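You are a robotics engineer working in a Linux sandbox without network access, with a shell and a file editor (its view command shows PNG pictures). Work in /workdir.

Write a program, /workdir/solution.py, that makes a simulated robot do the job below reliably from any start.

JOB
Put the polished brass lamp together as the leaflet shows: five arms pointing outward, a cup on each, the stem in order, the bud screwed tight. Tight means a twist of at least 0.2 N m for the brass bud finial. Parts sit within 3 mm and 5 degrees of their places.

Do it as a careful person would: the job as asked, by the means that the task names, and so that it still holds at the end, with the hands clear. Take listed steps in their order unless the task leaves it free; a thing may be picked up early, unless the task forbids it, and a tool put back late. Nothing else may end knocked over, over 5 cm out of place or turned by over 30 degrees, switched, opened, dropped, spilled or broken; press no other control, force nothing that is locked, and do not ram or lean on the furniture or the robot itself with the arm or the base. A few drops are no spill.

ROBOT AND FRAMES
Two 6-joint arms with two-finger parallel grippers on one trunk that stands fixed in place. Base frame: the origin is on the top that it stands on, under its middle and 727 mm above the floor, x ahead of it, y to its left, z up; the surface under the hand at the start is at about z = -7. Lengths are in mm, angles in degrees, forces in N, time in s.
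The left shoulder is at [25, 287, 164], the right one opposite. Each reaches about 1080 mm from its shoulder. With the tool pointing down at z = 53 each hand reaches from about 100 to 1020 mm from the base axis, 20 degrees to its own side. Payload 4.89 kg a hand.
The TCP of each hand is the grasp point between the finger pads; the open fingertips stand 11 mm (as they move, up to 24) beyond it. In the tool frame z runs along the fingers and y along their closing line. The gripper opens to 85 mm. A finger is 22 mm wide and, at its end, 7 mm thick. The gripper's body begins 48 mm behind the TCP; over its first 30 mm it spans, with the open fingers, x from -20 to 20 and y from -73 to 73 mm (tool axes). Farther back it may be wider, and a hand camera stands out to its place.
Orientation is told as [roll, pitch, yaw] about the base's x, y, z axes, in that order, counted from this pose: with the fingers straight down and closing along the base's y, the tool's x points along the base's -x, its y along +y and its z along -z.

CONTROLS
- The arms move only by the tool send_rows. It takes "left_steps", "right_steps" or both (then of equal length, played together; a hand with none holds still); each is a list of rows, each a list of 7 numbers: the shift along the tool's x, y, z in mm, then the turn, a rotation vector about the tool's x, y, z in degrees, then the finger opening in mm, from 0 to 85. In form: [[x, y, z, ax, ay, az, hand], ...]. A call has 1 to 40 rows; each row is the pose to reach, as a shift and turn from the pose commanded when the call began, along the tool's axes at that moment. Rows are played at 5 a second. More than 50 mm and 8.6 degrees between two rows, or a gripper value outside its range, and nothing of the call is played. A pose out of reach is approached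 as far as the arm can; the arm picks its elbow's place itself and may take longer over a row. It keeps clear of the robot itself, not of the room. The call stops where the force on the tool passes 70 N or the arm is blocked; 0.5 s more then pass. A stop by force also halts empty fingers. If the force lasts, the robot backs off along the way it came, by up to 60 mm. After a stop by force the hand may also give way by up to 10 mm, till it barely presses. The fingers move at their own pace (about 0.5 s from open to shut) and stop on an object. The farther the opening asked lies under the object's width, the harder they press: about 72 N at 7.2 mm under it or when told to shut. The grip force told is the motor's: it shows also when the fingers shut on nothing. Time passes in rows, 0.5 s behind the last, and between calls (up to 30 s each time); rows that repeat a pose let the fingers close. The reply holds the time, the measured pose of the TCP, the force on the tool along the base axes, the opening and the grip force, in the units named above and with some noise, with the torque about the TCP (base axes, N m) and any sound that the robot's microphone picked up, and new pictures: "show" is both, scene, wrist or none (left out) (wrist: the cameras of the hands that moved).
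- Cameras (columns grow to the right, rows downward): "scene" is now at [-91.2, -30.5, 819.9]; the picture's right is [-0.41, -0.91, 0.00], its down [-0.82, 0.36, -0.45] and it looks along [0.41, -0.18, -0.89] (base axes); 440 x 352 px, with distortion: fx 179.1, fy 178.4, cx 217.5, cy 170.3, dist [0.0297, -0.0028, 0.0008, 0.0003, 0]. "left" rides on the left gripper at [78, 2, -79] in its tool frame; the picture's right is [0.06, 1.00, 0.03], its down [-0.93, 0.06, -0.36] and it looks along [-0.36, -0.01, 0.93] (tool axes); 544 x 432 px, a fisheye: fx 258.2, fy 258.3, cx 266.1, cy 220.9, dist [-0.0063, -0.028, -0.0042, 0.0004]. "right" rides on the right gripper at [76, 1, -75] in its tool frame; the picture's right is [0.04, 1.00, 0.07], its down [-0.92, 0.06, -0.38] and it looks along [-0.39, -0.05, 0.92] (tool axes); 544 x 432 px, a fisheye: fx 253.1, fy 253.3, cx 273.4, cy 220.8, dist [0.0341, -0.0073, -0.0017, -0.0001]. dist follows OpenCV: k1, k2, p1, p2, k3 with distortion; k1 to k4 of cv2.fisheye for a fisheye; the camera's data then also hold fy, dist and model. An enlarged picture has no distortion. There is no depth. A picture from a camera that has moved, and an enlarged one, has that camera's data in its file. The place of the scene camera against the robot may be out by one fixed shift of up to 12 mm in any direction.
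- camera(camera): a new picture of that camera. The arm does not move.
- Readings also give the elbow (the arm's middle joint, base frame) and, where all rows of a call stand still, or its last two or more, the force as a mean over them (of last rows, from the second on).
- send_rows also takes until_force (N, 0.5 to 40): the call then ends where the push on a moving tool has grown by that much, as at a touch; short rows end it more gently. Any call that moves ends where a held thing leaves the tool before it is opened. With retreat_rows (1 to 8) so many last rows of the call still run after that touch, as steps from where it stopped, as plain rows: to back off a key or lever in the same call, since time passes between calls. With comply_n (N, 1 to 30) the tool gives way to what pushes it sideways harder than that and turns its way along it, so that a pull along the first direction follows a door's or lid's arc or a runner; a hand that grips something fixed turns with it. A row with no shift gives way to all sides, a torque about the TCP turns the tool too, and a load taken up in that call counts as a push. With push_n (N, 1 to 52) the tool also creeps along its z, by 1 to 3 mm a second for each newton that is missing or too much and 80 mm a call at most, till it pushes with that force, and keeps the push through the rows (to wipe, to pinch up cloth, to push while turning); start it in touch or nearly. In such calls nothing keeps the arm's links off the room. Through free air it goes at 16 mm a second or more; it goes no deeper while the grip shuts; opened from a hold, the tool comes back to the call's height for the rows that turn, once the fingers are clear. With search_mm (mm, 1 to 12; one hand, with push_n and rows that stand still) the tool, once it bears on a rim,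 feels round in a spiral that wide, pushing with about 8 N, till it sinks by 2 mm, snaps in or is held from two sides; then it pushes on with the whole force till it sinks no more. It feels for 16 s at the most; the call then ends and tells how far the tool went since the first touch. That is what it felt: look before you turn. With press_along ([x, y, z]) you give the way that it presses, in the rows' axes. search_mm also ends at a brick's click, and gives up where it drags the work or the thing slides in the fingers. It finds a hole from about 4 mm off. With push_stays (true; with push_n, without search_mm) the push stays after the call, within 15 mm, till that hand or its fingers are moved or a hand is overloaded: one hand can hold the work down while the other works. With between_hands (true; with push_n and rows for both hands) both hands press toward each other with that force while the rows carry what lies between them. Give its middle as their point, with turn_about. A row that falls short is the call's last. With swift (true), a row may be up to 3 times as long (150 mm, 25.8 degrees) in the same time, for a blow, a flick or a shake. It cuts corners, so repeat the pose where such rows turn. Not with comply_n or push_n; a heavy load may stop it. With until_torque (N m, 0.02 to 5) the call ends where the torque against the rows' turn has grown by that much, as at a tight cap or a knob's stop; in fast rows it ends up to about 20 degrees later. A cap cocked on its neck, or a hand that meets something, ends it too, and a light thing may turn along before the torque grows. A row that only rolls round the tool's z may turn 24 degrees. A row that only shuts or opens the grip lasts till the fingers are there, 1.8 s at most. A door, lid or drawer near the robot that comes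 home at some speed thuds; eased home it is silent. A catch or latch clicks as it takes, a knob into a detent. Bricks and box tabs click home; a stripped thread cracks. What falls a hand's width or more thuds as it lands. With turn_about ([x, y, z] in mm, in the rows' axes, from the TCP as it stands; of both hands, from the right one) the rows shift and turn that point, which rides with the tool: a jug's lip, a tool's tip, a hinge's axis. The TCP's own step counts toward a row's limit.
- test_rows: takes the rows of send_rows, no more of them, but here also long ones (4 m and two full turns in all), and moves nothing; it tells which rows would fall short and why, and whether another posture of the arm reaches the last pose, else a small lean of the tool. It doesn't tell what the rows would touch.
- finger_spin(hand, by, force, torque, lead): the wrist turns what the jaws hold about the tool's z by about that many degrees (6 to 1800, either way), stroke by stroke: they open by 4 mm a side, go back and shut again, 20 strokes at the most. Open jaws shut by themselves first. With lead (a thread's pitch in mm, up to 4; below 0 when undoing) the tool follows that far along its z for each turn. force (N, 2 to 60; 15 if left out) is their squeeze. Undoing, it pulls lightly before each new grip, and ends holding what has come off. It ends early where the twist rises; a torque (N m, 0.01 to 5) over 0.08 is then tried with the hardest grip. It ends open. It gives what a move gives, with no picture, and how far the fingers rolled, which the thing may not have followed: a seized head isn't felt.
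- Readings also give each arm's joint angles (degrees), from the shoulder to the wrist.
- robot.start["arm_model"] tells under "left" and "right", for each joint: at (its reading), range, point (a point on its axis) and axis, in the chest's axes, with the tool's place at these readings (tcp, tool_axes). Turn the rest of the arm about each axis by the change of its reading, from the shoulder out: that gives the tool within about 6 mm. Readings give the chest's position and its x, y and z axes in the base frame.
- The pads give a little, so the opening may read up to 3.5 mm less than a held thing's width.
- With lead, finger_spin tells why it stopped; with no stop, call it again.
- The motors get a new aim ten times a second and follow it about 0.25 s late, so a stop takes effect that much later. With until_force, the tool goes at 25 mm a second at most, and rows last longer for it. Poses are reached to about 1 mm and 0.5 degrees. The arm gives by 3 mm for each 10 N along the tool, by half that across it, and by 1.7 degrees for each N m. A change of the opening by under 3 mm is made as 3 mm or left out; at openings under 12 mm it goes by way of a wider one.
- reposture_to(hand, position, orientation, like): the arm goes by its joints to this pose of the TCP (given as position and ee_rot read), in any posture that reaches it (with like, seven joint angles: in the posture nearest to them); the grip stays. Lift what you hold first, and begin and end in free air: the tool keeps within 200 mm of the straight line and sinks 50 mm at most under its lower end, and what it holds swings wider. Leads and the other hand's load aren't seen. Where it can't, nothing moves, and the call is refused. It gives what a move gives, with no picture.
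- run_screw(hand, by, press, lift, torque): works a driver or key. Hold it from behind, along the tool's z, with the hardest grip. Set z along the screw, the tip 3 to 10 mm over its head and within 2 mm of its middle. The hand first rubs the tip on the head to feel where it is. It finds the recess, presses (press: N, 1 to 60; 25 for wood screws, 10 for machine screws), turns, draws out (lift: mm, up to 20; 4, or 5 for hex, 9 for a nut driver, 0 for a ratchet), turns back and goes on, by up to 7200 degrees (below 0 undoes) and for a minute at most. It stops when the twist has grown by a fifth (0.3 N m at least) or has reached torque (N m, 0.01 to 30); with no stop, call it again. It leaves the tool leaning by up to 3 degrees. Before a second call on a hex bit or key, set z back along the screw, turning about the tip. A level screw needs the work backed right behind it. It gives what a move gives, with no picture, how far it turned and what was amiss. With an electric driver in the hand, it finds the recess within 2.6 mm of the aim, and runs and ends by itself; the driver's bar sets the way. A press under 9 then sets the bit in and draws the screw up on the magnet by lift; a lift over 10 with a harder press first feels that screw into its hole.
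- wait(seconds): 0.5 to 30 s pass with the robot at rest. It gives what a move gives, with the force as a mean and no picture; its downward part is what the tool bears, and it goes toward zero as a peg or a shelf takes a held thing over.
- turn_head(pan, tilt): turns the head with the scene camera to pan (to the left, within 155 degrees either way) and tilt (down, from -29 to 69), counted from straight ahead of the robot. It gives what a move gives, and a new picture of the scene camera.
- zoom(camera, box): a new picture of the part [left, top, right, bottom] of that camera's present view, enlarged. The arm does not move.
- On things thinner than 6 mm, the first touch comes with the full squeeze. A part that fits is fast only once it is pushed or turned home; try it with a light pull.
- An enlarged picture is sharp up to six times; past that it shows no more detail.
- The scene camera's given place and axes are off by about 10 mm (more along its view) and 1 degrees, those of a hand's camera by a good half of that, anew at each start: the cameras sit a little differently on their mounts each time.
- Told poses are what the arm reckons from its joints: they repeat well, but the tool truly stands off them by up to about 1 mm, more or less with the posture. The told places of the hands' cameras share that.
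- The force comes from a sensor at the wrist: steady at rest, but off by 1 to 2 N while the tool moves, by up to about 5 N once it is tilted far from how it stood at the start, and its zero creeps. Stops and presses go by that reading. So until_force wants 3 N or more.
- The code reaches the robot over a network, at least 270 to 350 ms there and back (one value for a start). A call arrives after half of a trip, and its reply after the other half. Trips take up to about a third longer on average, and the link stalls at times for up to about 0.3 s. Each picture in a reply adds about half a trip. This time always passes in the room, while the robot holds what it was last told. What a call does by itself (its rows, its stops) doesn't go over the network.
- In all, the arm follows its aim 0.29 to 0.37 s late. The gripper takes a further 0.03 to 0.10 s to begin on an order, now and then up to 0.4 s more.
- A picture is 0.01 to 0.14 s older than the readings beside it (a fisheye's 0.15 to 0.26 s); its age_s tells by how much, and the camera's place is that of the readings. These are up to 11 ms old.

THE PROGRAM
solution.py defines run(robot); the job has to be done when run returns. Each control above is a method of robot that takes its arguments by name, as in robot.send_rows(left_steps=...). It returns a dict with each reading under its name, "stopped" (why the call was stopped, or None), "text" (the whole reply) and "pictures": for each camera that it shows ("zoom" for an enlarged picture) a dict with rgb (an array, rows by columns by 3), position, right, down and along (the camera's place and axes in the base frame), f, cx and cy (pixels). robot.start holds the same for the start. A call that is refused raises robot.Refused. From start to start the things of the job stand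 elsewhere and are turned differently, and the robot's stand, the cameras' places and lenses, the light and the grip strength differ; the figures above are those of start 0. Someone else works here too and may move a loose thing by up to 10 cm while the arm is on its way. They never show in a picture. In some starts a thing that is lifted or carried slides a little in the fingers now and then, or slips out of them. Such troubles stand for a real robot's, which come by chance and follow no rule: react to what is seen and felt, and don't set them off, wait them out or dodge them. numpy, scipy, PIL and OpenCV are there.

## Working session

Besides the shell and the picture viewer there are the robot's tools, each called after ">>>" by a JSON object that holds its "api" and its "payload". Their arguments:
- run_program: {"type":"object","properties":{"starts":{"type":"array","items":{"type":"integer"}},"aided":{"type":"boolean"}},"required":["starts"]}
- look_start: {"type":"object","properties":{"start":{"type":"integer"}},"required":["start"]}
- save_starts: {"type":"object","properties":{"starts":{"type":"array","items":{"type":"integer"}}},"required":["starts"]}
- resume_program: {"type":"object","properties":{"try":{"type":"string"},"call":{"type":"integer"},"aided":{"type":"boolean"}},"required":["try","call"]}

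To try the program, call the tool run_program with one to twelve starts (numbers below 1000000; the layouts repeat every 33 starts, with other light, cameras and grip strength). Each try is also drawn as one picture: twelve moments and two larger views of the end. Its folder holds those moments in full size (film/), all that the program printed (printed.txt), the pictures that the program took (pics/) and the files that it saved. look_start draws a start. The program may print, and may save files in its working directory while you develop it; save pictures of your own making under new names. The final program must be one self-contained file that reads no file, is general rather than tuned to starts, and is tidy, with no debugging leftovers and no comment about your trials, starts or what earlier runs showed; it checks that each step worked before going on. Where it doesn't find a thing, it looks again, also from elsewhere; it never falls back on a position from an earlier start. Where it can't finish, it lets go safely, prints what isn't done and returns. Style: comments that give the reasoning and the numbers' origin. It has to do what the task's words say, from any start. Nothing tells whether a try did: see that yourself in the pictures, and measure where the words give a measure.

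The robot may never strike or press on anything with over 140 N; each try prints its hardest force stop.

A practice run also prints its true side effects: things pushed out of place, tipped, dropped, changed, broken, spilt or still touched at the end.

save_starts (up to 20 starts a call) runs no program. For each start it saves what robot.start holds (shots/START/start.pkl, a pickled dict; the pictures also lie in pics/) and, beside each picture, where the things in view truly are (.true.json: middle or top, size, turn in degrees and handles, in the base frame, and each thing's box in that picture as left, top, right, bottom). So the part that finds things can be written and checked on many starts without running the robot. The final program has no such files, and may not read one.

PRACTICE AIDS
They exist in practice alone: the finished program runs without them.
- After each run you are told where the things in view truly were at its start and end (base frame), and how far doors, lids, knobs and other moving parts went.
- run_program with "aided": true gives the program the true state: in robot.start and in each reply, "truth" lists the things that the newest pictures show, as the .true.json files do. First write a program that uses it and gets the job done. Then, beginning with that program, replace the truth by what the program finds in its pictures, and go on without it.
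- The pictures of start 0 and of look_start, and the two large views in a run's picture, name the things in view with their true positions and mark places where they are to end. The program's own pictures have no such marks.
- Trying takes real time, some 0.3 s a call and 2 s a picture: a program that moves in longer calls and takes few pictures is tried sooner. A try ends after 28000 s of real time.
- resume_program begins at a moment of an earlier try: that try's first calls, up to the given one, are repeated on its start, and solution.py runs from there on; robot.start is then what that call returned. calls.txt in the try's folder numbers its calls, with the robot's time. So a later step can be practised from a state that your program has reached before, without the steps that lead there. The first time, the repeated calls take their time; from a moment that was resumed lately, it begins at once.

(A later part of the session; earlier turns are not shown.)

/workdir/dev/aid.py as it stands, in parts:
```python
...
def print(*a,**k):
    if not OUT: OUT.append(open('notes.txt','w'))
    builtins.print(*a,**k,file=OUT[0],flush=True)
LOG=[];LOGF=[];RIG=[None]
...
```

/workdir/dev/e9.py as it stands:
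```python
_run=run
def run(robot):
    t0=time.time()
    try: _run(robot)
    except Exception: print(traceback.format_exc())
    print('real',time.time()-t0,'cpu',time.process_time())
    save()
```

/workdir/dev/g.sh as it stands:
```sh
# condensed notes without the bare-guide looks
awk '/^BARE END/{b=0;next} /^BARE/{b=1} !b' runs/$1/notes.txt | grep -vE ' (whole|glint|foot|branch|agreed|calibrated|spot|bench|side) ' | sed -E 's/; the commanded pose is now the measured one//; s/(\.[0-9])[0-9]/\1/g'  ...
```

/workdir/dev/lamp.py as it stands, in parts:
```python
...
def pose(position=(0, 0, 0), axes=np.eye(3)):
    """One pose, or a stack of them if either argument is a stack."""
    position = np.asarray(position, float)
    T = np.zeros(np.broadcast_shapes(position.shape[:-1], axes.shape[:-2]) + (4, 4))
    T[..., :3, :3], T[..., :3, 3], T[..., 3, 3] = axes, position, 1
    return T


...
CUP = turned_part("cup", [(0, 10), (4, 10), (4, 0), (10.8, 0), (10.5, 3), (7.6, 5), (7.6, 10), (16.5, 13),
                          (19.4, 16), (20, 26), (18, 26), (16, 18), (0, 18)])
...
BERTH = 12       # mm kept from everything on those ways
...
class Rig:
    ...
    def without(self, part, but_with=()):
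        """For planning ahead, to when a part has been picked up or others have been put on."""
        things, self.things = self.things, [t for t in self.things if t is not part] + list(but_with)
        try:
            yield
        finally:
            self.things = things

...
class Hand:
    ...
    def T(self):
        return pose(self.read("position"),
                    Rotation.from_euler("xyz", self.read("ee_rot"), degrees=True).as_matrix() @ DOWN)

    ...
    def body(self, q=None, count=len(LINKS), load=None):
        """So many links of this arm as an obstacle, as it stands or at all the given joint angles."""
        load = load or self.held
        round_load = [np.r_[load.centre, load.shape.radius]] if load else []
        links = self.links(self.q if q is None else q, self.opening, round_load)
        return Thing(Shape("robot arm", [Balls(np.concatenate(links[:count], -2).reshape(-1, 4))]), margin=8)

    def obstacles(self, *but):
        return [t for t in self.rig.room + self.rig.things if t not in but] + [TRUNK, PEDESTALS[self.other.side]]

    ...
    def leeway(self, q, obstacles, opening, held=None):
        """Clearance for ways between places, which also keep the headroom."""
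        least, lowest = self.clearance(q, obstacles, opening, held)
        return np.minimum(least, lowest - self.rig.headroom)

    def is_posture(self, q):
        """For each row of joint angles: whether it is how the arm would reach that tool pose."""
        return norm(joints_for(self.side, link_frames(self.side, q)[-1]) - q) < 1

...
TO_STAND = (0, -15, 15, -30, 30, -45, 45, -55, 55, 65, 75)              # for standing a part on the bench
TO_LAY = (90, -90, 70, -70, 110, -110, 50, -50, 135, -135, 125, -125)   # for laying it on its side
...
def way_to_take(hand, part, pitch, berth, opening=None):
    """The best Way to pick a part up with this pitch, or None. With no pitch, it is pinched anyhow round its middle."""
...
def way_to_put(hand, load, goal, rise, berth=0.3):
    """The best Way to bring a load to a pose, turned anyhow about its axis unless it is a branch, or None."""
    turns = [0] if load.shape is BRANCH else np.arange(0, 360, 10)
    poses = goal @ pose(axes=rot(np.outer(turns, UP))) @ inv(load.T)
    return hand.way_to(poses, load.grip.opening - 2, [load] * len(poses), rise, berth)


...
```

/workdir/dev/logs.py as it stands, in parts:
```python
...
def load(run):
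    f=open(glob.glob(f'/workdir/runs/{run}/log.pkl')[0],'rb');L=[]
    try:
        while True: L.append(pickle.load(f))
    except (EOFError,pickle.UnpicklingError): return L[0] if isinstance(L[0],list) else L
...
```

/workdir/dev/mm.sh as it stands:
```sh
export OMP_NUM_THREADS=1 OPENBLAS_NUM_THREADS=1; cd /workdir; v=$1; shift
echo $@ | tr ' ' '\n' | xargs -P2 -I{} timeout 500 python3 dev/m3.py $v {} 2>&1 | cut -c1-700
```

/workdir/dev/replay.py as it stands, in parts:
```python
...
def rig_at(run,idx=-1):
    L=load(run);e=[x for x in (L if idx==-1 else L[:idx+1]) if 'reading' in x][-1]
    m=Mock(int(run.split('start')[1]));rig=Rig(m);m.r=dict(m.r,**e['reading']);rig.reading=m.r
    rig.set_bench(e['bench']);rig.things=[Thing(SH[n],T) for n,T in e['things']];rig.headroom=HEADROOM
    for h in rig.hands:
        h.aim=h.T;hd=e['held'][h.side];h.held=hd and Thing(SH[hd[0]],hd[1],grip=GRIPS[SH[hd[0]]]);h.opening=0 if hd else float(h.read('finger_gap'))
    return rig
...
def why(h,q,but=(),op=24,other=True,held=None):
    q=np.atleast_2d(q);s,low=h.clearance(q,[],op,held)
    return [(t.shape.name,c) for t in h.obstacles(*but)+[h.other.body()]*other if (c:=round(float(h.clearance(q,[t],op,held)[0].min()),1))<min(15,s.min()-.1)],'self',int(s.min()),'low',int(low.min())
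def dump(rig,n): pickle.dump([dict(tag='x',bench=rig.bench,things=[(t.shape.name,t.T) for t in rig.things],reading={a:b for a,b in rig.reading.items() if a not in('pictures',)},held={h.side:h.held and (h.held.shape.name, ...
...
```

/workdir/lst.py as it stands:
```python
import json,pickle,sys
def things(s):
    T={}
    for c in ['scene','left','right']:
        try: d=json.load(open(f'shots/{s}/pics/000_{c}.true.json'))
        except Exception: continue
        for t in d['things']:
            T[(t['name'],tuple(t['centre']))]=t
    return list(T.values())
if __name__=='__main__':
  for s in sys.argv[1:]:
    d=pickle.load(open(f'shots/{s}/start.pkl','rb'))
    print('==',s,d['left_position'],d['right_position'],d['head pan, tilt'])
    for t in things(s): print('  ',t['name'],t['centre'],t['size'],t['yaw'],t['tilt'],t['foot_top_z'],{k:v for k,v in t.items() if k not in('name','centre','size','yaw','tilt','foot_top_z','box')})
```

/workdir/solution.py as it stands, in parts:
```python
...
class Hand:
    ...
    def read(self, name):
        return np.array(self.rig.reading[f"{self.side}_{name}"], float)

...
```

View /workdir/pics/m1.png

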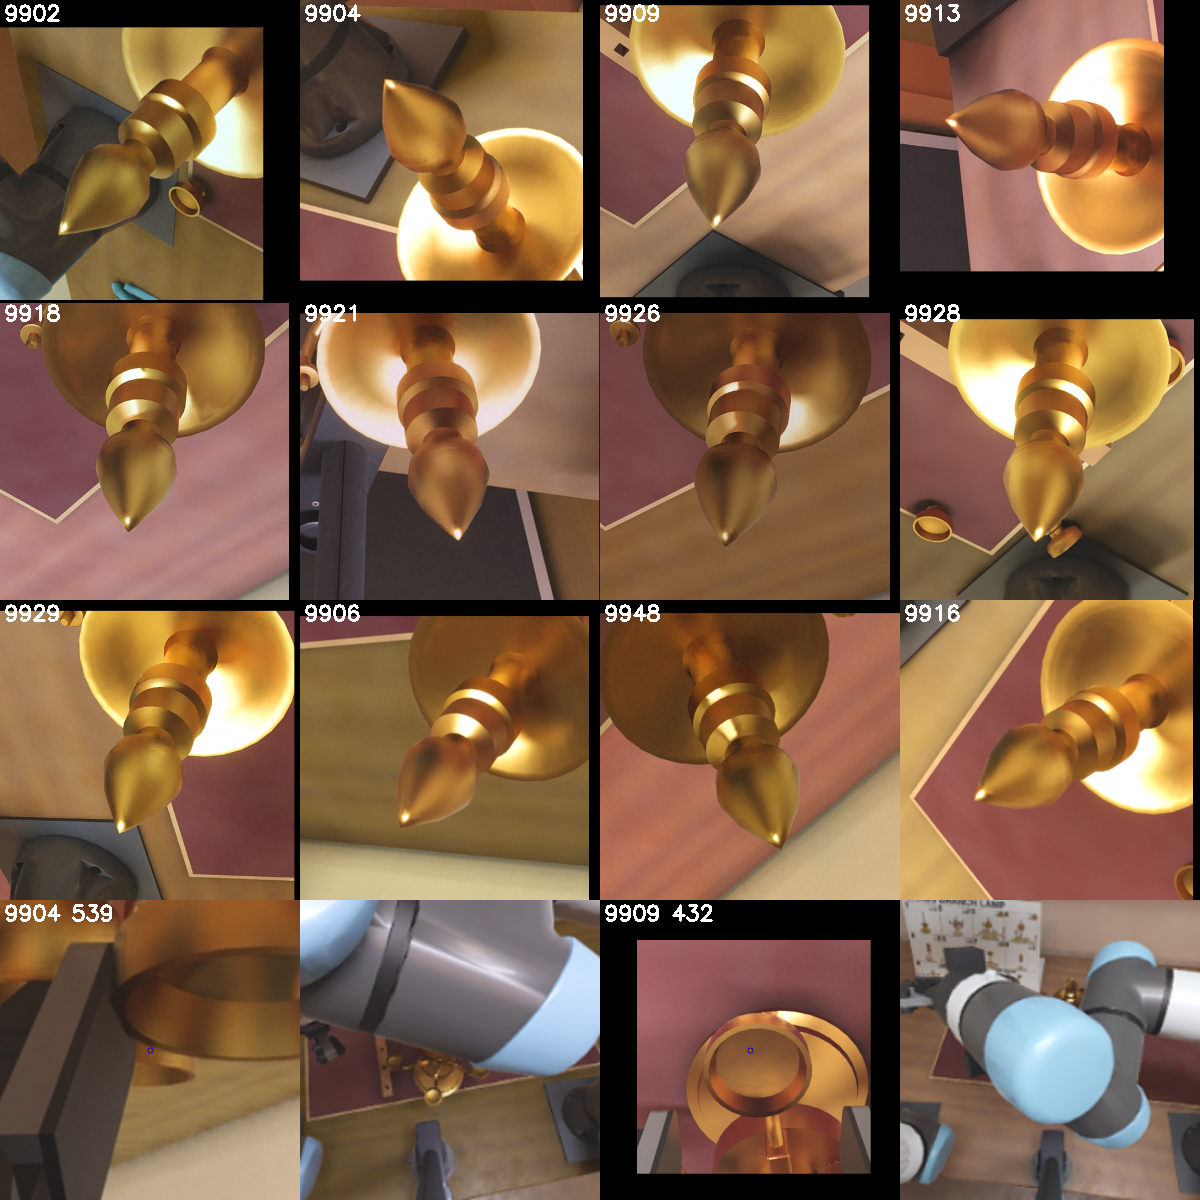

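```bash
cd /workdir && cat dev/m3.py; cat build.sh; sed -n 395,425p runs/049_start9916/calls.txt; ls dev | tr '\n' ' '; nproc
```

```text
# kinematic mock of the whole build with perfect perception
from replay import *
import lamp as M
_route=Hand.route;_c=M.close_on
_ld=M.lay_down;FALL=sys.argv[1]=='f'
class Stop(Exception): pass
def run1(n,verbose=False):
    rig=rig_true(n%33);m=rig.robot;ev=["-"]
    for s in KIT-collections.Counter(t.shape for t in rig.things):
        spot=free_spots(rig,s,rot(88*EX) if s is BUD else None)[3];rig.things.append(Thing(s,pose(spot[:3,3],rot(n*77.*UP)@spot[:3,:3])))
    def route(h,goal):
        try: return _route(h,goal)
        except NoWay:
            ev.append(str((h.side[0],h.q[:3].astype(int).tolist(),goal.astype(int).tolist())).replace(' ',''));dump(rig,n)
            if sum(e[0]=='(' for e in ev)>8: raise Stop
            raise
    Hand.route=route
    def nt(tag,view=None,**k):
        if tag=='pick': ev.append(k['side'][0]+k['part'][:5]+'%d'%(180-angle(k['T'][:3,2],UP)+.5)+('!%d'%k['cost'] if k['cost']>600 else '')+'!ROUGH'*(k['pitch'] is None))
        if tag=='lifted': ev.append('FOOT')
    def mh(h):
        if h.held.shape is BRANCH:
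            t=Thing(BRANCH,h.T@h.held.T)
            if not rig.face(t.centre,*side_on(t),hands=[h.other],beside=True): ev.append('NOSIDE')
        return True
    def insp(s,h,step):
        p=s.parts[step]
        if p.shape is BUD and not rig.face(p.centre,around(p.centre,[260],[30,45]),0,[p]): ev.append("NOBUD")
        if p.shape is BRANCH and not rig.face(p.centre,*side_on(p),[p]): ev.append('NOINSP')
    rig.holes={i:pose(t.T[:3,3],axes_along(UP,t.T[:3,0])) for i,t in enumerate(rig.things) if t.shape is BRANCH}
    r=np.random.default_rng(n);drops=[0]
    def fall(hand,t):
        k=r.integers(3);H=pose(t.T[:3,3],axes_along(UP,t.T[:3,0]));ev[-1]='| K%d'%k;rig.forget(t);t=Thing(BRANCH,H@STANCES[1])
        for _ in range(200*(k>0)):
            sg=r.choice([-1,1])
            if k==1: T=H@pose((10,-sg*r.uniform(8,18),8),rot(sg*r.uniform(0,20)*UP)@rot(25*EY)@rot(sg*80*EX))
            else:
                T=pose(t.centre+np.r_[r.uniform(-60,60,2),0],rot(r.uniform(0,360)*UP)@rot(sg*83*EX))@pose(-BRANCH.centre);T=settled(rig.bench,BRANCH,T,T[:3,3]+1e5*UP)
            if all(o.distance(Thing(BRANCH,T).skin).min()+o.margin>(-3 if k==1 else 0) for o in rig.things+rig.room[1:3]): t.T=T;break
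        rig.things.append(t);rig.lost_at=t.centre;raise Trouble('DROP')
    def pr(s):
        if 'DROP' in s: return
        ev.append('<'+s[9:]+'>');dump(rig,n)
        if sum(e[0]=='<' for e in ev)>5: raise Stop
    M.note=nt;M.look_again=lambda h,p:np.zeros(3);M.measure_held=mh;M.print=pr
    def co(hand,part,tool,load):
        if FALL and part.pegged and drops[0]<=len(L.parts): drops[0]=len(L.parts)+1;fall(hand,part)
        m.width=load.grip.width;ev[-1]+='C'*any(load.grip is g for g in BY_THE_CORNER)+'P'*(load.grip is BY_THE_PLATE);_c(hand,part,tool,load)
    M.close_on=co;M.lower_onto=lambda h,seat,e,r=1:h.move(tool_for(h,seat))
    def ld(hand):
        s=hand.held;T=hand.T@s.T;_ld(hand);T=pose(rig.lost_at,T[:3,:3] if s.shape is not BRANCH else rot(heading(T[:,0])*UP)@rot(83*EX))@pose(-s.shape.centre)
        rig.things.append(Thing(s.shape,settled(rig.bench,s.shape,T,T[:3,3]+1e5*UP)));rig.lost_at=None
    M.lay_down=ld;M.survey=lambda rig,n:setattr(rig,"lost_at",None);Rig.lose=lambda s,p:None
    if FALL: Lamp.build=lambda s:([s.persist(j) for j in (s.give_room,s.clear_round)],[s.persist(partial(s.put_on,k),k) for k in range(5)])
    Lamp.measure=lambda *a:None;Lamp.search_guide=lambda *a:None;m.finger_spin=lambda **k:dict(m.r,stopped="rose to the torque",**{"fingers rolled":1900});Lamp.inspect=insp;Lamp.find_again=lambda s:ev.append(str(into(rig.bench,s.foot.T[:3,3])[:2].round()))
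    t0=time.time();L=Lamp(rig,rig.foot)
    try: L.build();L.stand_back();r='ok'
    except (Trouble,Stop) as e: r='FAIL'
    picks=len([e for e in ev if e[0] in 'lr'])
    print(n,r,picks,'%.0fs'%(time.time()-t0),' '.join(ev if verbose or r!='ok' or picks>21 else [e for e in ev if e[0] not in 'lr' or '!' in e]),flush=True)
for n in sys.argv[2:]: run1(int(n),sys.argv[1] in 'vf')
cd /workdir; cat src/*.py > dev/lamp.py; cat dev/lamp.py $@ > solution.py
395 1097.7 s send_rows
396 1100.2 s send_rows
397 1100.5 s zoom
398 1101.3 s zoom
399 1104.0 s send_rows
400 1105.4 s send_rows
401 1108.0 s send_rows
402 1109.5 s send_rows
403 1110.9 s send_rows
404 1112.3 s send_rows
405 1115.3 s send_rows
406 1115.7 s zoom
407 1120.4 s send_rows
408 1156.8 s send_rows
409 1158.8 s send_rows
410 1162.2 s send_rows
411 1162.5 s zoom
412 1165.7 s wait
413 1166.1 s zoom
414 1172.6 s send_rows
415 1174.5 s send_rows
416 1178.9 s send_rows
417 1181.3 s send_rows
418 1187.0 s send_rows
419 1189.5 s send_rows
420 1189.8 s zoom
421 1193.0 s wait
422 1193.4 s zoom
423 1196.0 s send_rows
424 1197.8 s send_rows
425 1199.3 s send_rows
aid.py base0.py e1.py e10.py e11.py e12.py e13.py e14.py e15.py e16.py e17.py e18.py e2.py e3.py e4.py e5.py e6.py e7.py e8.py e9.py ed.py g.sh lamp.py lint.py logs.py m1.py m2.py m3.py mm.sh mock.py nn.sh ortho.py replay.py show.sh side.py side2.py stats.py t1.py t10.py t11.py t12.py t13.py t14.py t15.py t16.py t17.py t18.py t19.py t2.py t20.py t21.py t22.py t23.py t24.py t25.py t26.py t27.py t28.py t29.py t3.py t30.py t31.py t32.py t33.py t34.py t35.py t36.py t37.py t38.py t39.py t4.py t40.py t41.py t42.py t43.py t44.py t45.py t46.py t47.py t48.py t49.py t5.py t50.py t51.py t6.py t7.py t8.py t9.py util.py wire.py 2
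```

```bash
cd /workdir && cat dev/replay.py | head -60; sed -i 's/^    r=np.random.default_rng(n);drops=\[0\]/    r=np.random.default_rng(n);drops=[0];rig.random=np.random.default_rng(n\/\/33)/' dev/m3.py && time sh dev/mm.sh q 16 49 82 115 148 181 214 247
```

```text
from logs import *
from scipy.spatial.transform import Rotation
class Mock:
    class Refused(Exception): pass
    def __init__(s,n,reading=None):
        s.start=pickle.load(open(f'/workdir/shots/{n%33}/start.pkl','rb'));s.r=dict(s.start);s.later=reading
    def T(s,h): return pose(s.r[h+'_position'],Rotation.from_euler('xyz',s.r[h+'_ee_rot'],degrees=True).as_matrix()@DOWN)
    def send_rows(s,**k):
        s.r=dict(s.r,stopped=None)
        for h in HANDS:
            rows=k.get(h+'_steps')
            if not rows: continue
            T0=s.T(h);P=T0;assert len(rows)<=40
            for r in rows:
                T=T0@pose(r[:3],rot(r[3:6]));D=inv(P)@T;P=T
                assert norm(D[:3,3])<=50 and norm(rotvec(D[:3,:3]))<=8.6,(D,)
            q=joints_for(h,T)
            if not np.isnan(q[0]): s.r[h+'_joint angles']=np.insert(q,2,0)
            s.r[h+'_position']=T[:3,3];s.r[h+'_ee_rot']=Rotation.from_matrix(T[:3,:3]@DOWN).as_euler('xyz',degrees=True);s.r[h+'_finger_gap']=rows[-1][6] or s.width
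            s.r['time']=round(s.r['time']+.2*len(rows)+.85,1)
        return s.r
    width=30
    def wait(s,seconds): return s.r
def rig_at(run,idx=-1):
    L=load(run);e=[x for x in (L if idx==-1 else L[:idx+1]) if 'reading' in x][-1]
    m=Mock(int(run.split('start')[1]));rig=Rig(m);m.r=dict(m.r,**e['reading']);rig.reading=m.r
    rig.set_bench(e['bench']);rig.things=[Thing(SH[n],T) for n,T in e['things']];rig.headroom=HEADROOM
    for h in rig.hands:
        h.aim=h.T;hd=e['held'][h.side];h.held=hd and Thing(SH[hd[0]],hd[1],grip=GRIPS[SH[hd[0]]]);h.opening=0 if hd else float(h.read('finger_gap'))
    return rig
from lst import things as true_things
def rig_true(n):
    m=Mock(n);rig=Rig(m);truth=true_things(n)
    if isinstance(truth,dict): truth=truth['things']
    C=np.array([a['centre'] for a in truth if 'arm' in a['name']]);d=C[-1]-C[0]
    z0=[t for t in truth if 'foot' in t['name']][0]['foot_top_z'][0]
    rig.set_bench(pose([*C.mean(0)[:2],z0],rot(heading(d)*UP)));rig.headroom=HEADROOM
    for t in truth:
        s=KIND.get(t['name'])
        if s is None: continue
        R=rot((t['yaw']-18*(s is FOOT))*UP)
        if s is BRANCH: R=rig.bench[:3,:3]@rot(90*UP)@rot(t['tilt']*EY)
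        elif t['tilt']>3: R=R@rot(t['tilt']*EX)
        T=pose(t['centre'],R)@pose(-s.centre)
        if s not in(BRANCH,FOOT): T=settled(rig.bench,s,T,T[:3,3]+1e5*UP)
        rig.things.append(Thing(s,T))
    rig.foot=[t for t in rig.things if t.shape is FOOT][0]
    return rig
def why(h,q,but=(),op=24,other=True,held=None):
    q=np.atleast_2d(q);s,low=h.clearance(q,[],op,held)
    return [(t.shape.name,c) for t in h.obstacles(*but)+[h.other.body()]*other if (c:=round(float(h.clearance(q,[t],op,held)[0].min()),1))<min(15,s.min()-.1)],'self',int(s.min()),'low',int(low.min())
def dump(rig,n): pickle.dump([dict(tag='x',bench=rig.bench,things=[(t.shape.name,t.T) for t in rig.things],reading={a:b for a,b in rig.reading.items() if a not in('pictures',)},held={h.side:h.held and (h.held.shape.name,h.held.T) for h in rig.hands})],open(os.makedirs(f'/workdir/runs/mock_start{n}',exist_ok=True) or f'/workdir/runs/mock_start{n}/log.pkl','wb'))
import os
16 ok 17 42s - [  -5. -171.]
49 ok 17 72s - ('l',[0,-44,89],[65,-7,70,165,118,0]) ('l',[0,-44,89],[59,-6,42,13,94,0]) [  -5. -171.]
82 ok 17 66s - ('l',[0,-44,89],[50,-10,82,119,129,0]) ('l',[0,-44,89],[57,0,40,97,53,0]) [  -5. -171.]
148 ok 18 48s - [  -5. -171.]
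115 ok 17 101s - ('l',[0,-49,112],[56,-7,82,124,105,0]) ('l',[0,-49,112],[96,-1,45,168,114,0]) ('l',[0,-49,112],[83,-7,26,27,76,0]) [  -5. -171.]
181 ok 18 45s - [  -5. -171.]
214 ok 19 38s - [  -5. -171.]
247 ok 19 109s - ('l',[20,14,79],[75,-10,81,6,89,0]) ('l',[0,-44,89],[61,-7,79,148,121,0]) ('l',[0,-44,89],[60,0,45,45,90,0]) ('l',[0,-44,89],[51,-1,37,93,71,0]) [  -5. -171.]
real	5m13.285s
user	8m35.960s
sys	0m5.246s
```

```bash
cd /workdir && cat > dev/t52.py <<'E'
from replay import *
rig=rig_at('mock_start82');h=rig.hands[0];h.opening=51
print(h.q,h.other.q)
goal=np.array([57,0,40,97,53,0.])
for q in np.linspace(h.q,goal,16): print(q.round(),why(h,q,op=51),h.is_posture(q[None]))
# slices: pan x lift, best over elbow & wrist
obs=h.obstacles()+[h.other.body()]
pans=np.arange(-10,100,5)
print('    ',''.join('%4d'%p for p in pans))
for lift in range(-60,45,5):
    row=[]
    for p in pans:
        Q=np.array([(p,lift,e,lift+e-w,90,0) for e in range(20,156,10) for w in (-45,0,45)],float)
        ok=(h.leeway(Q,obs,51)>BERTH)&h.is_posture(Q);row.append(ok.sum())
    print('%4d'%lift,''.join('%4d'%x for x in row))
E
cd dev && OMP_NUM_THREADS=1 python3 t52.py
```

```text
[ -0. -45.  90.  45.  90.  -0.] [ 80.56  24.69  88.39  79.51 136.75 123.79]
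[ -0. -45.  90.  45.  90.  -0.] ([('robot arm', 1.8)], 'self', 60, 'low', 376) [ True]
[  4. -42.  87.  48.  88.  -0.] ([('robot arm', 3.6)], 'self', 60, 'low', 391) [ True]
[  8. -39.  83.  52.  85.  -0.] ([('walls', 13.8), ('robot arm', 5.8)], 'self', 60, 'low', 406) [ True]
[ 11. -36.  80.  55.  83.  -0.] ([('walls', 4.1), ('robot arm', 8.2)], 'self', 60, 'low', 419) [ True]
[ 15. -33.  77.  59.  80.  -0.] ([('walls', -2.8), ('robot arm', 10.6)], 'self', 60, 'low', 432) [ True]
[ 19. -30.  73.  62.  78.  -0.] ([('walls', -6.8), ('robot arm', 13.0)], 'self', 60, 'low', 444) [ True]
[ 23. -27.  70.  66.  75.  -0.] ([('walls', -7.9)], 'self', 60, 'low', 454) [ True]
[ 27. -24.  67.  69.  73.  -0.] ([('walls', -6.0)], 'self', 60, 'low', 464) [ True]
[ 30. -21.  63.  73.  70.  -0.] ([('walls', -1.4)], 'self', 60, 'low', 472) [ True]
[ 34. -18.  60.  76.  68.  -0.] ([('walls', 6.0)], 'self', 60, 'low', 480) [ True]
[ 38. -15.  57.  80.  65.  -0.] ([], 'self', 60, 'low', 486) [ True]
[ 42. -12.  53.  83.  63.  -0.] ([], 'self', 60, 'low', 491) [ True]
[46. -9. 50. 87. 60. -0.] ([], 'self', 60, 'low', 495) [ True]
[49. -6. 47. 90. 58. -0.] ([], 'self', 60, 'low', 498) [ True]
[53. -3. 43. 94. 55. -0.] ([], 'self', 60, 'low', 500) [ True]
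[57.  0. 40. 97. 53.  0.] ([], 'self', 60, 'low', 501) [ True]
      -10  -5   0   5  10  15  20  25  30  35  40  45  50  55  60  65  70  75  80  85  90  95
 -60    0   0   2   0   0   0   0   0   0   0   0   0   0   0   0   0   0   0   0   0   0   0
 -55    0   0   6   0   0   0   0   0   0   0   0   0   0   0   0   0   0   0   0   0   0   0
 -50    0   0   0   0   0   0   0   0   0   0   0   0   0   0   0   0   0   0   0   0   0   0
 -45    0   0   0   0   0   0   0   0   0   0   0   0   0   0   0   0   0   0   0   0   0   0
 -40    0   0   0   0   0   0   0   0   0   0   0   0   0   0   0   0   0   0   0   0   0   0
 -35    0   0   0   0   0   0   0   0   0   0   0   0   0   0   0   0   0   0   0   0   0   0
 -30    0   0   0   0   0   0   0   0   0   0   0   0   0   0   0   0   0   0   0   0   0   0
 -25    0   0   0   0   0   0   0   0   0   0   0   0   0   0   0   0   0   0   0   0   0   0
 -20    0   0   0   0   0   0   0   0   0   0   0   0   0   0   0   0   0   0   0   0   0   0
 -15    0   0   0   0   0   0   0   0   0  12  11   0   0   0   0   0   0   0   0   0   0   0
 -10    0   0   0   0   0   0   0   0   0   0  11  14  15  16  16  16  14  10   0   0   0   0
  -5    0   0   0   0   0   0   0   0   0   0   0   9  11  16  15  14  14   6   2   2   2   0
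   0    0   0   0   0   0   0   0   0   0   0   0   0   0  11  14  13  12   2   1   1   1   1
   5    0   0   0   0   0   0   0   0   0   0   0   0   0   0  12  10  10   2   0   0   0   0
  10    0   0   0   0   0   0   0   0   0   0   0   0   0   0   0   0   9   2   0   0   0   0
  15    0   0   0   0   0   0   0   0   0   0   0   0   0   0   0   0   0   3   0   0   0   0
  20    0   0   0   0   0   0   0   0   0   0   0   0   0   0   0   0   0   0   0   0   0   0
  25    0   0   0   0   0   0   0   0   0   0   0   0   0   0   0   0   0   0   0   0   0   0
  30    0   0   0   0   0   0   0   0   0   0   0   0   0   0   0   0   0   0   0   0   0   0
  35    0   0   0   0   0   0   0   0   0   0   0   0   0   0   0   0   0   0   0   0   0   0
  40    0   0   0   0   0   0   0   0   0   0   0   0   0   0   0   0   0   0   0   0   0   0
```

```bash
cd /workdir && cmp solution.py pics/final_048.py && echo "solution.py is the tested final" ; cat > dev/e19.py <<'E'
_route=Hand.route
def route(h,goal):
    try: return _route(h,goal)
    except NoWay:
        rig=h.rig
        e=dict(tag='noway',side=h.side,goal=goal,bench=rig.bench,opening=h.opening,trail=h.trail,things=[(t.shape.name,t.T) for t in rig.things],reading={a:b for a,b in rig.reading.items() if a not in('pictures','text','arm_model')},held={x.side:x.held and (x.held.shape.name,x.held.T) for x in rig.hands})
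        pickle.dump(e,LOGF[0]);LOGF[0].flush();LOG.append(0)
        print(len(LOG)-1,'%.0fs'%rig.reading['time'],'noway',h.side,h.q.round(),'->',goal.round(),'other',h.other.q.round(),[f.name for f in traceback.extract_stack()[-6:-1]])
        raise
Hand.route=route
E
sh build.sh dev/aid.py dev/e19.py dev/e9.py && python3 -c "import ast;ast.parse(open('solution.py').read())"
```

```text
solution.py is the tested final
```

>>> {"api": "run_program", "payload": {"starts": [9916,9904]}}

```text
start 9916: the program ran to its end; ended at 1257 s after 446 calls; force stops 0; side effects: none; picture: runs/050_start9916/film.png
truly, at the start (base frame, mm): branch lamp foot middle [312.0, -58.0, 137.0], turned -66.0 degrees; brass lamp arm middle [171.0, 86.0, 41.0], turned 102.0 degrees; brass lamp arm middle [226.0, 98.0, 41.0], turned 102.0 degrees; brass lamp arm middle [280.0, 110.0, 41.0], turned 102.0 degrees; brass lamp arm middle [335.0, 122.0, 41.0], turned 102.0 degrees; brass lamp arm middle [390.0, 134.0, 41.0], turned 102.0 degrees; small oil cup middle [80.0, 213.0, 10.0], turned 151.0 degrees; small oil cup middle [204.0, 211.0, 17.0], turned 118.0 degrees; small oil cup middle [374.0, 303.0, 17.0], turned -131.0 degrees; small oil cup middle [287.0, 276.0, 17.0], turned -149.0 degrees; small oil cup middle [460.0, -230.0, 17.0], turned -9.0 degrees; brass bell piece middle [251.0, -380.0, 17.0], turned -152.0 degrees; brass ball piece middle [322.0, 204.0, 18.0], turned 34.0 degrees; brass column middle [329.0, -436.0, 30.0], turned 117.0 degrees; large oil bowl middle [364.0, -502.0, 21.0], turned -167.0 degrees; brass collar middle [343.0, -235.0, 12.0], turned 135.0 degrees
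truly, at the end (base frame, mm): branch lamp foot middle [312.0, -58.0, 137.0], turned -66.0 degrees; brass lamp arm middle [347.0, 2.0, 105.0], turned 60.0 degrees; brass lamp arm middle [380.0, -73.0, 105.0], turned -13.0 degrees; brass lamp arm middle [319.0, -127.0, 105.0], turned -84.0 degrees; brass lamp arm middle [248.0, -85.0, 105.0], turned -156.0 degrees; brass lamp arm middle [266.0, -6.0, 105.0], turned 132.0 degrees; small oil cup middle [242.0, 21.0, 132.0], turned -61.0 degrees; small oil cup middle [215.0, -100.0, 132.0], turned 171.0 degrees; small oil cup middle [415.0, -81.0, 132.0], turned 66.0 degrees; small oil cup middle [365.0, 33.0, 132.0], turned 134.0 degrees; small oil cup middle [322.0, -163.0, 132.0], turned 7.0 degrees; brass bell piece middle [312.0, -57.0, 115.0], turned 101.0 degrees; brass ball piece middle [312.0, -57.0, 142.0], turned -158.0 degrees; large oil bowl middle [312.0, -57.0, 224.0], turned -89.0 degrees; brass collar middle [312.0, -57.0, 249.0], turned 162.0 degrees; brass bud finial middle [312.0, -58.0, 289.0], turned -155.0 degrees

start 9904: the program ran to its end; ended at 1258 s after 488 calls; force stops 0; side effects: none; picture: runs/050_start9904/film.png
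truly, at the start (base frame, mm): branch lamp foot middle [222.0, -45.0, 134.0], turned 41.0 degrees; brass lamp arm middle [186.0, 134.0, 37.0], turned 94.0 degrees; brass lamp arm middle [242.0, 138.0, 38.0], turned 94.0 degrees; brass lamp arm middle [298.0, 142.0, 37.0], turned 94.0 degrees; brass lamp arm middle [354.0, 146.0, 37.0], turned 94.0 degrees; brass lamp arm middle [410.0, 150.0, 37.0], turned 94.0 degrees; small oil cup middle [224.0, -406.0, 14.0], turned 120.0 degrees; small oil cup middle [377.0, -267.0, 14.0], turned -70.0 degrees; small oil cup middle [379.0, 323.0, 14.0], turned -12.0 degrees; small oil cup middle [303.0, 248.0, 14.0], turned 55.0 degrees; small oil cup middle [409.0, 237.0, 14.0], turned -164.0 degrees; brass bell piece middle [153.0, 279.0, 14.0], turned 139.0 degrees; brass ball piece middle [311.0, 308.0, 15.0], turned -84.0 degrees; brass column middle [142.0, -308.0, 7.0], turned -86.0 degrees; large oil bowl middle [471.0, -437.0, 18.0], turned 2.0 degrees; brass collar middle [252.0, -298.0, 9.0], turned 114.0 degrees
truly, at the end (base frame, mm): branch lamp foot middle [222.0, -45.0, 134.0], turned 41.0 degrees; brass lamp arm middle [187.0, -105.0, 102.0], turned -121.0 degrees; brass lamp arm middle [268.0, -98.0, 102.0], turned -49.0 degrees; brass lamp arm middle [155.0, -29.0, 102.0], turned 167.0 degrees; brass lamp arm middle [286.0, -18.0, 102.0], turned 23.0 degrees; brass lamp arm middle [216.0, 24.0, 102.0], turned 95.0 degrees; small oil cup middle [214.0, 60.0, 129.0], turned -145.0 degrees; small oil cup middle [120.0, -21.0, 129.0], turned -55.0 degrees; small oil cup middle [320.0, -4.0, 129.0], turned -92.0 degrees; small oil cup middle [168.0, -135.0, 129.0], turned 136.0 degrees; brass bell piece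 middle [222.0, -45.0, 111.0], turned -60.0 degrees; brass ball piece middle [223.0, -45.0, 138.0], turned 64.0 degrees; brass column middle [222.0, -45.0, 178.0], turned 126.0 degrees; large oil bowl middle [222.0, -45.0, 221.0], turned 74.0 degrees; brass collar middle [222.0, -45.0, 246.0], turned 117.0 degrees; brass bud finial middle [222.0, -45.0, 286.0], turned 46.0 degrees
```

```bash
cd /workdir && cp pics/final_048.py solution.py; sh dev/g.sh 050_start9916 260 | grep -B2 -A1 "noway\|Trouble" | tail -60; echo =====; sh dev/g.sh 050_start9904 260 | grep -B2 -A1 "noway\|Trouble" | tail -40
```

```text
192 1128s placed best=cup [365.1 32.5 119.0 t2.8 h59.9] moved=[0.1 0.0 0.1] share=0.82 n=179
193 1128s pick side=left part=cup T=[64.7 205.9 25.8 t131.9 h-153.2] out=[-89.7 -45.2 90.1] cost=191 pitch=15
194 1133s noway left [ 34.   0. 112. 113.  87. -84.] -> [107.   2. 127.  92. 122. 145.] other [ 26. -40.  95.  99. 100.  28.] ['put_on', 'fetch', 'pick', 'go', 'travel']
Trouble: no free way for the left arm.
195 1133s pick side=left part=cup T=[64.7 205.9 25.8 t131.9 h-153.2] out=[-89.7 -45.2 90.1] cost=212 pitch=15
196 1133s noway left [ 34.   0. 112. 113.  87. -84.] -> [107.   2. 127.  92. 122. 145.] other [ 26. -40.  95.  99. 100.  28.] ['put_on', 'fetch', 'pick', 'go', 'travel']
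Trouble: no free way for the left arm.
197 1133s pick side=left part=cup T=[64.7 205.9 25.8 t131.9 h-153.2] out=[-89.7 -45.2 90.1] cost=270 pitch=15
198 1133s noway left [ 34.   0. 112. 113.  87. -84.] -> [107.   2. 127.  92. 122. 145.] other [ 26. -40.  95.  99. 100.  28.] ['put_on', 'fetch', 'pick', 'go', 'travel']
Trouble: no free way for the left arm.
199 1133s pick side=left part=cup T=[64.7 205.9 25.8 t131.9 h-153.2] out=[-89.7 -45.2 90.1] cost=369 pitch=15
=====
50 82s recognise place=[89.5 56.1 5.0] best=ball [77.9 27.0 15.8 t114.0 h-107.1] share=0.27 proof=-13.3 rival=0 in_view=1 propped=False
51 82s pick side=left part=bud T=[164.3 -243.2 28.5 t136.7 h-12.3] out=[0.0 0.0 90.0] cost=175 pitch=-45
52 108s noway left [ 52. -15. 126.  98. 112.  27.] -> [  83.   32.   99.  149.  130. -116.] other [ 60. -45. 110.  65.  90.   0.] ['<genexpr>', 'shift', 'pick', 'go', 'travel']
Trouble: no free way for the left arm.
53 108s pick side=left part=bud T=[164.3 -243.2 28.5 t136.7 h-12.3] out=[0.0 0.0 90.0] cost=218 pitch=-45
--
114 516s gripped gap=37.6 F=[-1.0 0.0 -0.2] off=[0.2 -0.7 0.2]
   STOP send_rows stopped in row 16 (left hand): the held thing left the tool
Trouble: the ball slipped out of the fingers.
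115 528s guide best=ball [222.4 -45.6 123.9 t0.5 h23.0] moved=[-0.1 -0.0 -0.2] share=0.19 n=76
```

```bash
cd /workdir && sed -n '/^193 /,$p' runs/050_start9916/notes.txt | cut -c1-200 | grep -v noway; cat > dev/t52.py <<'E'
from replay import *
for run,i in (('050_start9916',194),('050_start9904',52)):
    e=load(run)[i];rig=rig_at(run,i);h=rig.hands[0];h.opening=e['opening'];h.trail=e['trail'];goal=e['goal']
    print(run,h.q,h.other.q)
    for q in np.linspace(h.q,goal,14): print(q.round(),why(h,q,op=h.opening),h.is_posture(q[None]))
    for seed in range(3):
        rig.random=np.random.default_rng(seed);t=time.time()
        try: print('route',[c.round() for c in h.route(goal)],time.time()-t)
        except NoWay: print('noway',time.time()-t)
    body=h.other.body;h.other.body=lambda *a,**k:h.other.shoulder
    for seed in range(3):
        rig.random=np.random.default_rng(seed);t=time.time()
        try: print('route w/o other',[c.round() for c in h.route(goal)],time.time()-t)
        except NoWay: print('noway w/o other',time.time()-t)
E
cd dev && OMP_NUM_THREADS=1 python3 t52.py
```

```text
193 1128s pick side=left part=cup T=[64.7 205.9 25.8 t131.9 h-153.2] out=[-89.77 -45.26 90.10] cost=191 pitch=15
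Trouble: no free way for the left arm.
195 1133s pick side=left part=cup T=[64.7 205.9 25.8 t131.9 h-153.2] out=[-89.77 -45.26 90.10] cost=212 pitch=15
Trouble: no free way for the left arm.
197 1133s pick side=left part=cup T=[64.7 205.9 25.8 t131.9 h-153.2] out=[-89.77 -45.26 90.10] cost=270 pitch=15
Trouble: no free way for the left arm.
199 1133s pick side=left part=cup T=[64.7 205.9 25.8 t131.9 h-153.2] out=[-89.77 -45.26 90.10] cost=369 pitch=15
200 1176s again best=cup [89.9 218.9 5.5 t65.7 h149.2] moved=[-0.37 0.19 0.38] share=0.871 in_view=1
201 1180s again best=cup [89.9 218.9 5.7 t66.2 h148.7] moved=[-0.12 -0.01 0.10] share=0.855 in_view=1
202 1180s speed v=[-0.03 -0.00 0.00]
203 1195s gripped gap=39.6 F=[0.40 -1.10 -1.20] off=[-0.28 0.18 -0.59]
204 1231s held best=cup [243.9 21.2 163.6 t5.5 h-28.5] moved=[0.32 0.13 0.84] turn=[-0.29 3.96 -0.07] share=0.845 gap=[39.60]
205 1234s held best=cup [241.9 20.2 164.2 t2.4 h-58.3] moved=[-0.16 0.24 0.18] turn=[0.04 0.00 0.01] share=0.841 gap=[39.60]
206 1234s pin best=arm [291.5 -35.4 102.4 t2.2 h131.8] moved=[-0.57 0.06 0.01] share=0.854 n=116
207 1244s peck height=-0.847 entry=8.9 offset=[0.00 0.00 0.00] F=[-1.40 1.50 5.60] at=[0.13 0.35]
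208 1250s placed best=cup [241.5 20.9 119.0 t2.8 h131.8] moved=[0.11 0.29 -0.04] share=0.879 n=185
The lamp is together.
real 1622.4108600616455 cpu 167.194266319
real rss 216
050_start9916 [ 34.5   0.5 111.7 113.2  87.3 -83.7] [ 26.3 -39.9  95.4  99.3 100.   28.5]
[ 34.   0. 112. 113.  87. -84.] ([], 'self', 60, 'low', 175) [ True]
[ 40.   1. 113. 112.  90. -66.] ([('bud', 7.3)], 'self', 60, 'low', 161) [ True]
[ 46.   1. 114. 110.  93. -48.] ([('bowl', 4.0), ('collar', 5.6), ('bud', 5.9)], 'self', 60, 'low', 148) [ True]
[ 51.   1. 115. 108.  95. -31.] ([('bowl', 10.8)], 'self', 60, 'low', 137) [ True]
[ 57.   1. 117. 107.  98. -13.] ([('arm', 10.5)], 'self', 60, 'low', 124) [ True]
[ 62.   1. 118. 105. 101.   4.] ([], 'self', 60, 'low', 112) [ True]
[ 68.   1. 119. 103. 103.  22.] ([], 'self', 60, 'low', 101) [ True]
[ 74.   1. 120. 102. 106.  40.] ([('trunk', -8.0)], 'self', 60, 'low', 93) [ True]
[ 79.   2. 121. 100. 109.  57.] ([('trunk', -24.3)], 'self', 60, 'low', 87) [ True]
[ 85.   2. 123.  98. 112.  75.] ([('trunk', -60.4)], 'self', 60, 'low', 82) [ True]
[ 90.   2. 124.  97. 114.  92.] ([('trunk', -57.0)], 'self', 60, 'low', 79) [ True]
[ 96.   2. 125.  95. 117. 110.] ([('trunk', -13.5)], 'self', 60, 'low', 79) [ True]
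[102.   2. 126.  94. 120. 128.] ([('trunk', 9.2)], 'self', 60, 'low', 83) [ True]
[107.   2. 127.  92. 122. 145.] ([('trunk', 14.2)], 'self', 60, 'low', 87) [ True]
noway 16.01993155479431
noway 15.133115291595459
noway 15.539745569229126
noway w/o other 14.46365213394165
noway w/o other 14.240793704986572
noway w/o other 13.974360942840576
050_start9904 [ 52.3 -14.8 126.1  97.6 112.3  27.1] [ 60.  -45.  110.   65.   90.    0.1]
[ 52. -15. 126.  98. 112.  27.] ([], 'self', 60, 'low', 158) [ True]
[ 55. -11. 124. 102. 114.  16.] ([], 'self', 60, 'low', 158) [ True]
[ 57.  -8. 122. 105. 115.   5.] ([], 'self', 60, 'low', 158) [ True]
[ 59.  -4. 120. 109. 116.  -6.] ([], 'self', 60, 'low', 156) [ True]
[ 62.  -0. 118. 113. 118. -17.] ([('foot', -7.6)], 'self', 60, 'low', 153) [ True]
[ 64.   3. 116. 117. 119. -28.] ([('foot', -11.1)], 'self', 33, 'low', 150) [ True]
[ 66.   7. 114. 121. 121. -39.] ([('foot', -18.2)], 'self', 7, 'low', 145) [ True]
[ 69.  10. 112. 125. 122. -50.] ([('foot', -5.9)], 'self', -5, 'low', 140) [ True]
[ 71.  14. 110. 129. 123. -61.] ([('foot', -8.0)], 'self', -2, 'low', 134) [ True]
[ 74.  18. 107. 133. 125. -72.] ([], 'self', 15, 'low', 127) [ True]
[ 76.  21. 105. 137. 126. -83.] ([('foot', 6.7), ('robot arm', 13.0)], 'self', 43, 'low', 120) [ True]
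[ 78.  25. 103. 141. 128. -94.] ([('foot', 6.7), ('trunk', 10.9), ('robot arm', -0.8)], 'self', 60, 'low', 112) [ True]
[  81.   29.  101.  145.  129. -105.] ([('trunk', 9.4), ('robot arm', -2.3)], 'self', 60, 'low', 103) [ True]
[  83.   32.   99.  149.  130. -116.] ([('trunk', 13.1), ('robot arm', 11.3)], 'self', 60, 'low', 94) [ True]
noway 17.613117694854736
route [array([ 52., -15., 126.,  98., 112.,  27.]), array([ 71.,   8.,  99.,  65., 113., -93.]), array([  75.,   11.,  100.,   80.,  114., -109.]), array([  77.,   19.,  101.,   89.,  116., -116.]), array([  79.,   24.,   98.,  102.,  127., -115.]), array([  82.,   31.,   98.,  134.,  131., -115.]), array([  83.,   32.,   99.,  149.,  130., -116.])] 15.331745386123657
route [array([ 52., -15., 126.,  98., 112.,  27.]), array([ 52.,  31.,  73.,  96., 121., -71.]), array([  79.,   38.,   85.,  125.,  132., -119.]), array([  83.,   32.,   99.,  149.,  130., -116.])] 4.975797891616821
route w/o other [array([ 52., -15., 126.,  98., 112.,  27.]), array([ 69.,  -9., 107., 110., 103., -77.]), array([ 77.,  22., 102., 137., 128., -94.]), array([  83.,   32.,   99.,  149.,  130., -116.])] 0.9296455383300781
route w/o other [array([ 52., -15., 126.,  98., 112.,  27.]), array([ 69., -10.,  94., 127., 119., -68.]), array([  83.,   32.,   99.,  149.,  130., -116.])] 0.6634981632232666
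route w/o other [array([ 52., -15., 126.,  98., 112.,  27.]), array([ 71.,  10.,  77.,  88., 122., -86.]), array([  83.,   32.,   99.,  149.,  130., -116.])] 0.7925267219543457
```

```bash
cd /workdir && cat > dev/t52.py <<'E'
from replay import *
import lamp as M
M.note=lambda *a,**k:None
run,i='050_start9916',194
e=load(run)[i];rig=rig_at(run,i)
cup=min([t for t in rig.things if t.shape is CUP],key=lambda t:t.T[2,3]);print(cup.T[:3,3],cup.axis)
goal=pose((241.5,20.9,119))
for berth in (3,1):
  for pitch in (*TO_STAND,*TO_LAY,None):
    for h in rig.hands:
        take=way_to_take(h,cup,pitch,berth)
        if not take: continue
        with rig.without(cup): put=way_to_put(h,take.load,goal,37)
        h.opening=take.opening;body=h.other.body;h.other.body=lambda *a,**k:h.other.shoulder;t=time.time()
        try: r=len(h.route(take.q[-1])) if berth==3 else '-'
        except NoWay: r='noway'
        h.other.body=body
        print(berth,pitch,h.side,round(take.cost),take.q[-1].round(),put and round(put.cost),r,round(time.time()-t),why(h,take.q[-1],op=take.opening,other=False))
E
cd dev && OMP_NUM_THREADS=1 python3 t52.py
```

```text
[ 90.   218.72   4.63] [-0.8  -0.4   0.45]
3 15 left 131 [107.   2. 127.  92. 122. 145.] 33 noway 13 ([('trunk', 14.2)], 'self', 60, 'low', 87)
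3 -45 right 176 [  85.   27.   94.  122.  112. -131.] 85 2 0 ([('trunk', 14.9)], 'self', 60, 'low', 84)
3 45 right 174 [ 85.  27.  94. 122. 112.  49.] 65 2 0 ([('trunk', 14.9)], 'self', 60, 'low', 84)
3 -55 right 136 [  79.   23.   99.  127.   96. -128.] 132 2 0 ([], 'self', 60, 'low', 92)
3 55 right 133 [ 79.  23.  99. 127.  96.  52.] 92 2 0 ([], 'self', 60, 'low', 92)
3 65 right 127 [ 76.  24.  94. 118.  89.  49.] 124 2 0 ([], 'self', 60, 'low', 93)
3 75 right 130 [ 73.  27.  90. 108.  81.  46.] 199 2 0 ([], 'self', 60, 'low', 92)
3 90 left 264 [ 20. -24. 132.  79.  82.  41.] 274 2 0 ([('walls', 12.5)], 'self', 60, 'low', 135)
3 90 right 132 [69. 32. 82. 93. 72. 39.] None 2 0 ([], 'self', 60, 'low', 91)
3 -90 left 261 [  20.  -24.  132.   79.   82. -139.] None 2 0 ([('walls', 12.5)], 'self', 60, 'low', 135)
3 -90 right 137 [  69.   32.   82.   93.   72. -141.] None 2 0 ([], 'self', 60, 'low', 91)
3 70 right 129 [ 75.  26.  92. 113.  85.  48.] 164 2 0 ([], 'self', 60, 'low', 93)
3 -70 right 131 [  75.   26.   92.  113.   85. -132.] 201 2 0 ([], 'self', 60, 'low', 93)
3 110 left 186 [  7.  -8. 135.  79.  79.  27.] None 3 0 ([], 'self', 60, 'low', 81)
3 110 right 137 [66. 41. 70. 71. 63. 29.] None 2 0 ([], 'self', 60, 'low', 90)
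3 50 right 177 [ 84.  27.  92. 117. 108.  49.] 81 2 0 ([], 'self', 60, 'low', 84)
3 -50 right 180 [  84.   27.   92.  117.  108. -131.] 111 2 0 ([], 'self', 60, 'low', 84)
3 None left 111 [ 26.  -8. 132.  84.  83.   8.] 401 3 0 ([], 'self', 60, 'low', 92)
3 None right 128 [ 76.  25.  95. 119.  90.  46.] 150 2 0 ([], 'self', 60, 'low', 93)
1 15 left 131 [107.   2. 127.  92. 122. 145.] 33 - 0 ([('trunk', 14.2)], 'self', 60, 'low', 87)
1 -45 right 176 [  85.   27.   94.  122.  112. -131.] 85 - 0 ([('trunk', 14.9)], 'self', 60, 'low', 84)
1 45 right 174 [ 85.  27.  94. 122. 112.  49.] 65 - 0 ([('trunk', 14.9)], 'self', 60, 'low', 84)
1 -55 right 136 [  79.   23.   99.  127.   96. -128.] 132 - 0 ([], 'self', 60, 'low', 92)
1 55 right 133 [ 79.  23.  99. 127.  96.  52.] 92 - 0 ([], 'self', 60, 'low', 92)
1 65 right 127 [ 76.  24.  94. 118.  89.  49.] 124 - 0 ([], 'self', 60, 'low', 93)
1 75 right 130 [ 73.  27.  90. 108.  81.  46.] 199 - 0 ([], 'self', 60, 'low', 92)
1 90 left 264 [ 20. -24. 132.  79.  82.  41.] 274 - 0 ([('walls', 12.5)], 'self', 60, 'low', 135)
1 90 right 132 [69. 32. 82. 93. 72. 39.] None - 0 ([], 'self', 60, 'low', 91)
1 -90 left 261 [  20.  -24.  132.   79.   82. -139.] None - 0 ([('walls', 12.5)], 'self', 60, 'low', 135)
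1 -90 right 137 [  69.   32.   82.   93.   72. -141.] None - 0 ([], 'self', 60, 'low', 91)
1 70 right 129 [ 75.  26.  92. 113.  85.  48.] 164 - 0 ([], 'self', 60, 'low', 93)
1 -70 right 131 [  75.   26.   92.  113.   85. -132.] 201 - 0 ([], 'self', 60, 'low', 93)
1 110 left 186 [  7.  -8. 135.  79.  79.  27.] None - 0 ([], 'self', 60, 'low', 81)
1 110 right 137 [66. 41. 70. 71. 63. 29.] None - 0 ([], 'self', 60, 'low', 90)
1 50 right 177 [ 84.  27.  92. 117. 108.  49.] 81 - 0 ([], 'self', 60, 'low', 84)
1 -50 right 180 [  84.   27.   92.  117.  108. -131.] 111 - 0 ([], 'self', 60, 'low', 84)
1 None left 111 [ 26.  -8. 132.  84.  83.   8.] 401 - 0 ([], 'self', 60, 'low', 92)
1 None right 128 [ 76.  25.  95. 119.  90.  46.] 150 - 0 ([], 'self', 60, 'low', 93)
```

```bash
cd /workdir && cat dev/ed.py | head -20; grep -n "dead_end" src/*.py; grep -n "self.trail = \[\]\|no free way\|cost = costs\[i\] + 30\|rig.wary = False" src/*.py
```

```text
def sub(f,a,b):
    f='/workdir/src/'+{'0':'00_head','1':'10_shapes','2':'20_vision','3':'30_body','4':'40_rig','5':'50_find','6':'60_work','7':'70_lamp'}[str(f)]+'.py'
    s=open(f).read(); assert s.count(a)==1,(f,a,s.count(a)); open(f,'w').write(s.replace(a,b))
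def between(f,a,b,new):
    """replace from the start of a up to (not including) b"""
    f='/workdir/src/'+{'0':'00_head','1':'10_shapes','2':'20_vision','3':'30_body','4':'40_rig','5':'50_find','6':'60_work','7':'70_lamp'}[str(f)]+'.py'
    s=open(f).read(); assert s.count(a)==1,(f,a,s.count(a)); i=s.index(a); j=s.index(b,i+1) if b else len(s); open(f,'w').write(s[:i]+new+s[j:])
src/40_rig.py:146:        self.trail = []                         # the corners of its last way, which is likely to lead back too
src/40_rig.py:253:            cost = costs[i] + 30 * slant + 1.5 * max(12 - least, 0) ** 2
src/40_rig.py:375:            raise NoWay(f"no free way for the {self.side} arm")
src/70_lamp.py:296:        rig.wary = False
```

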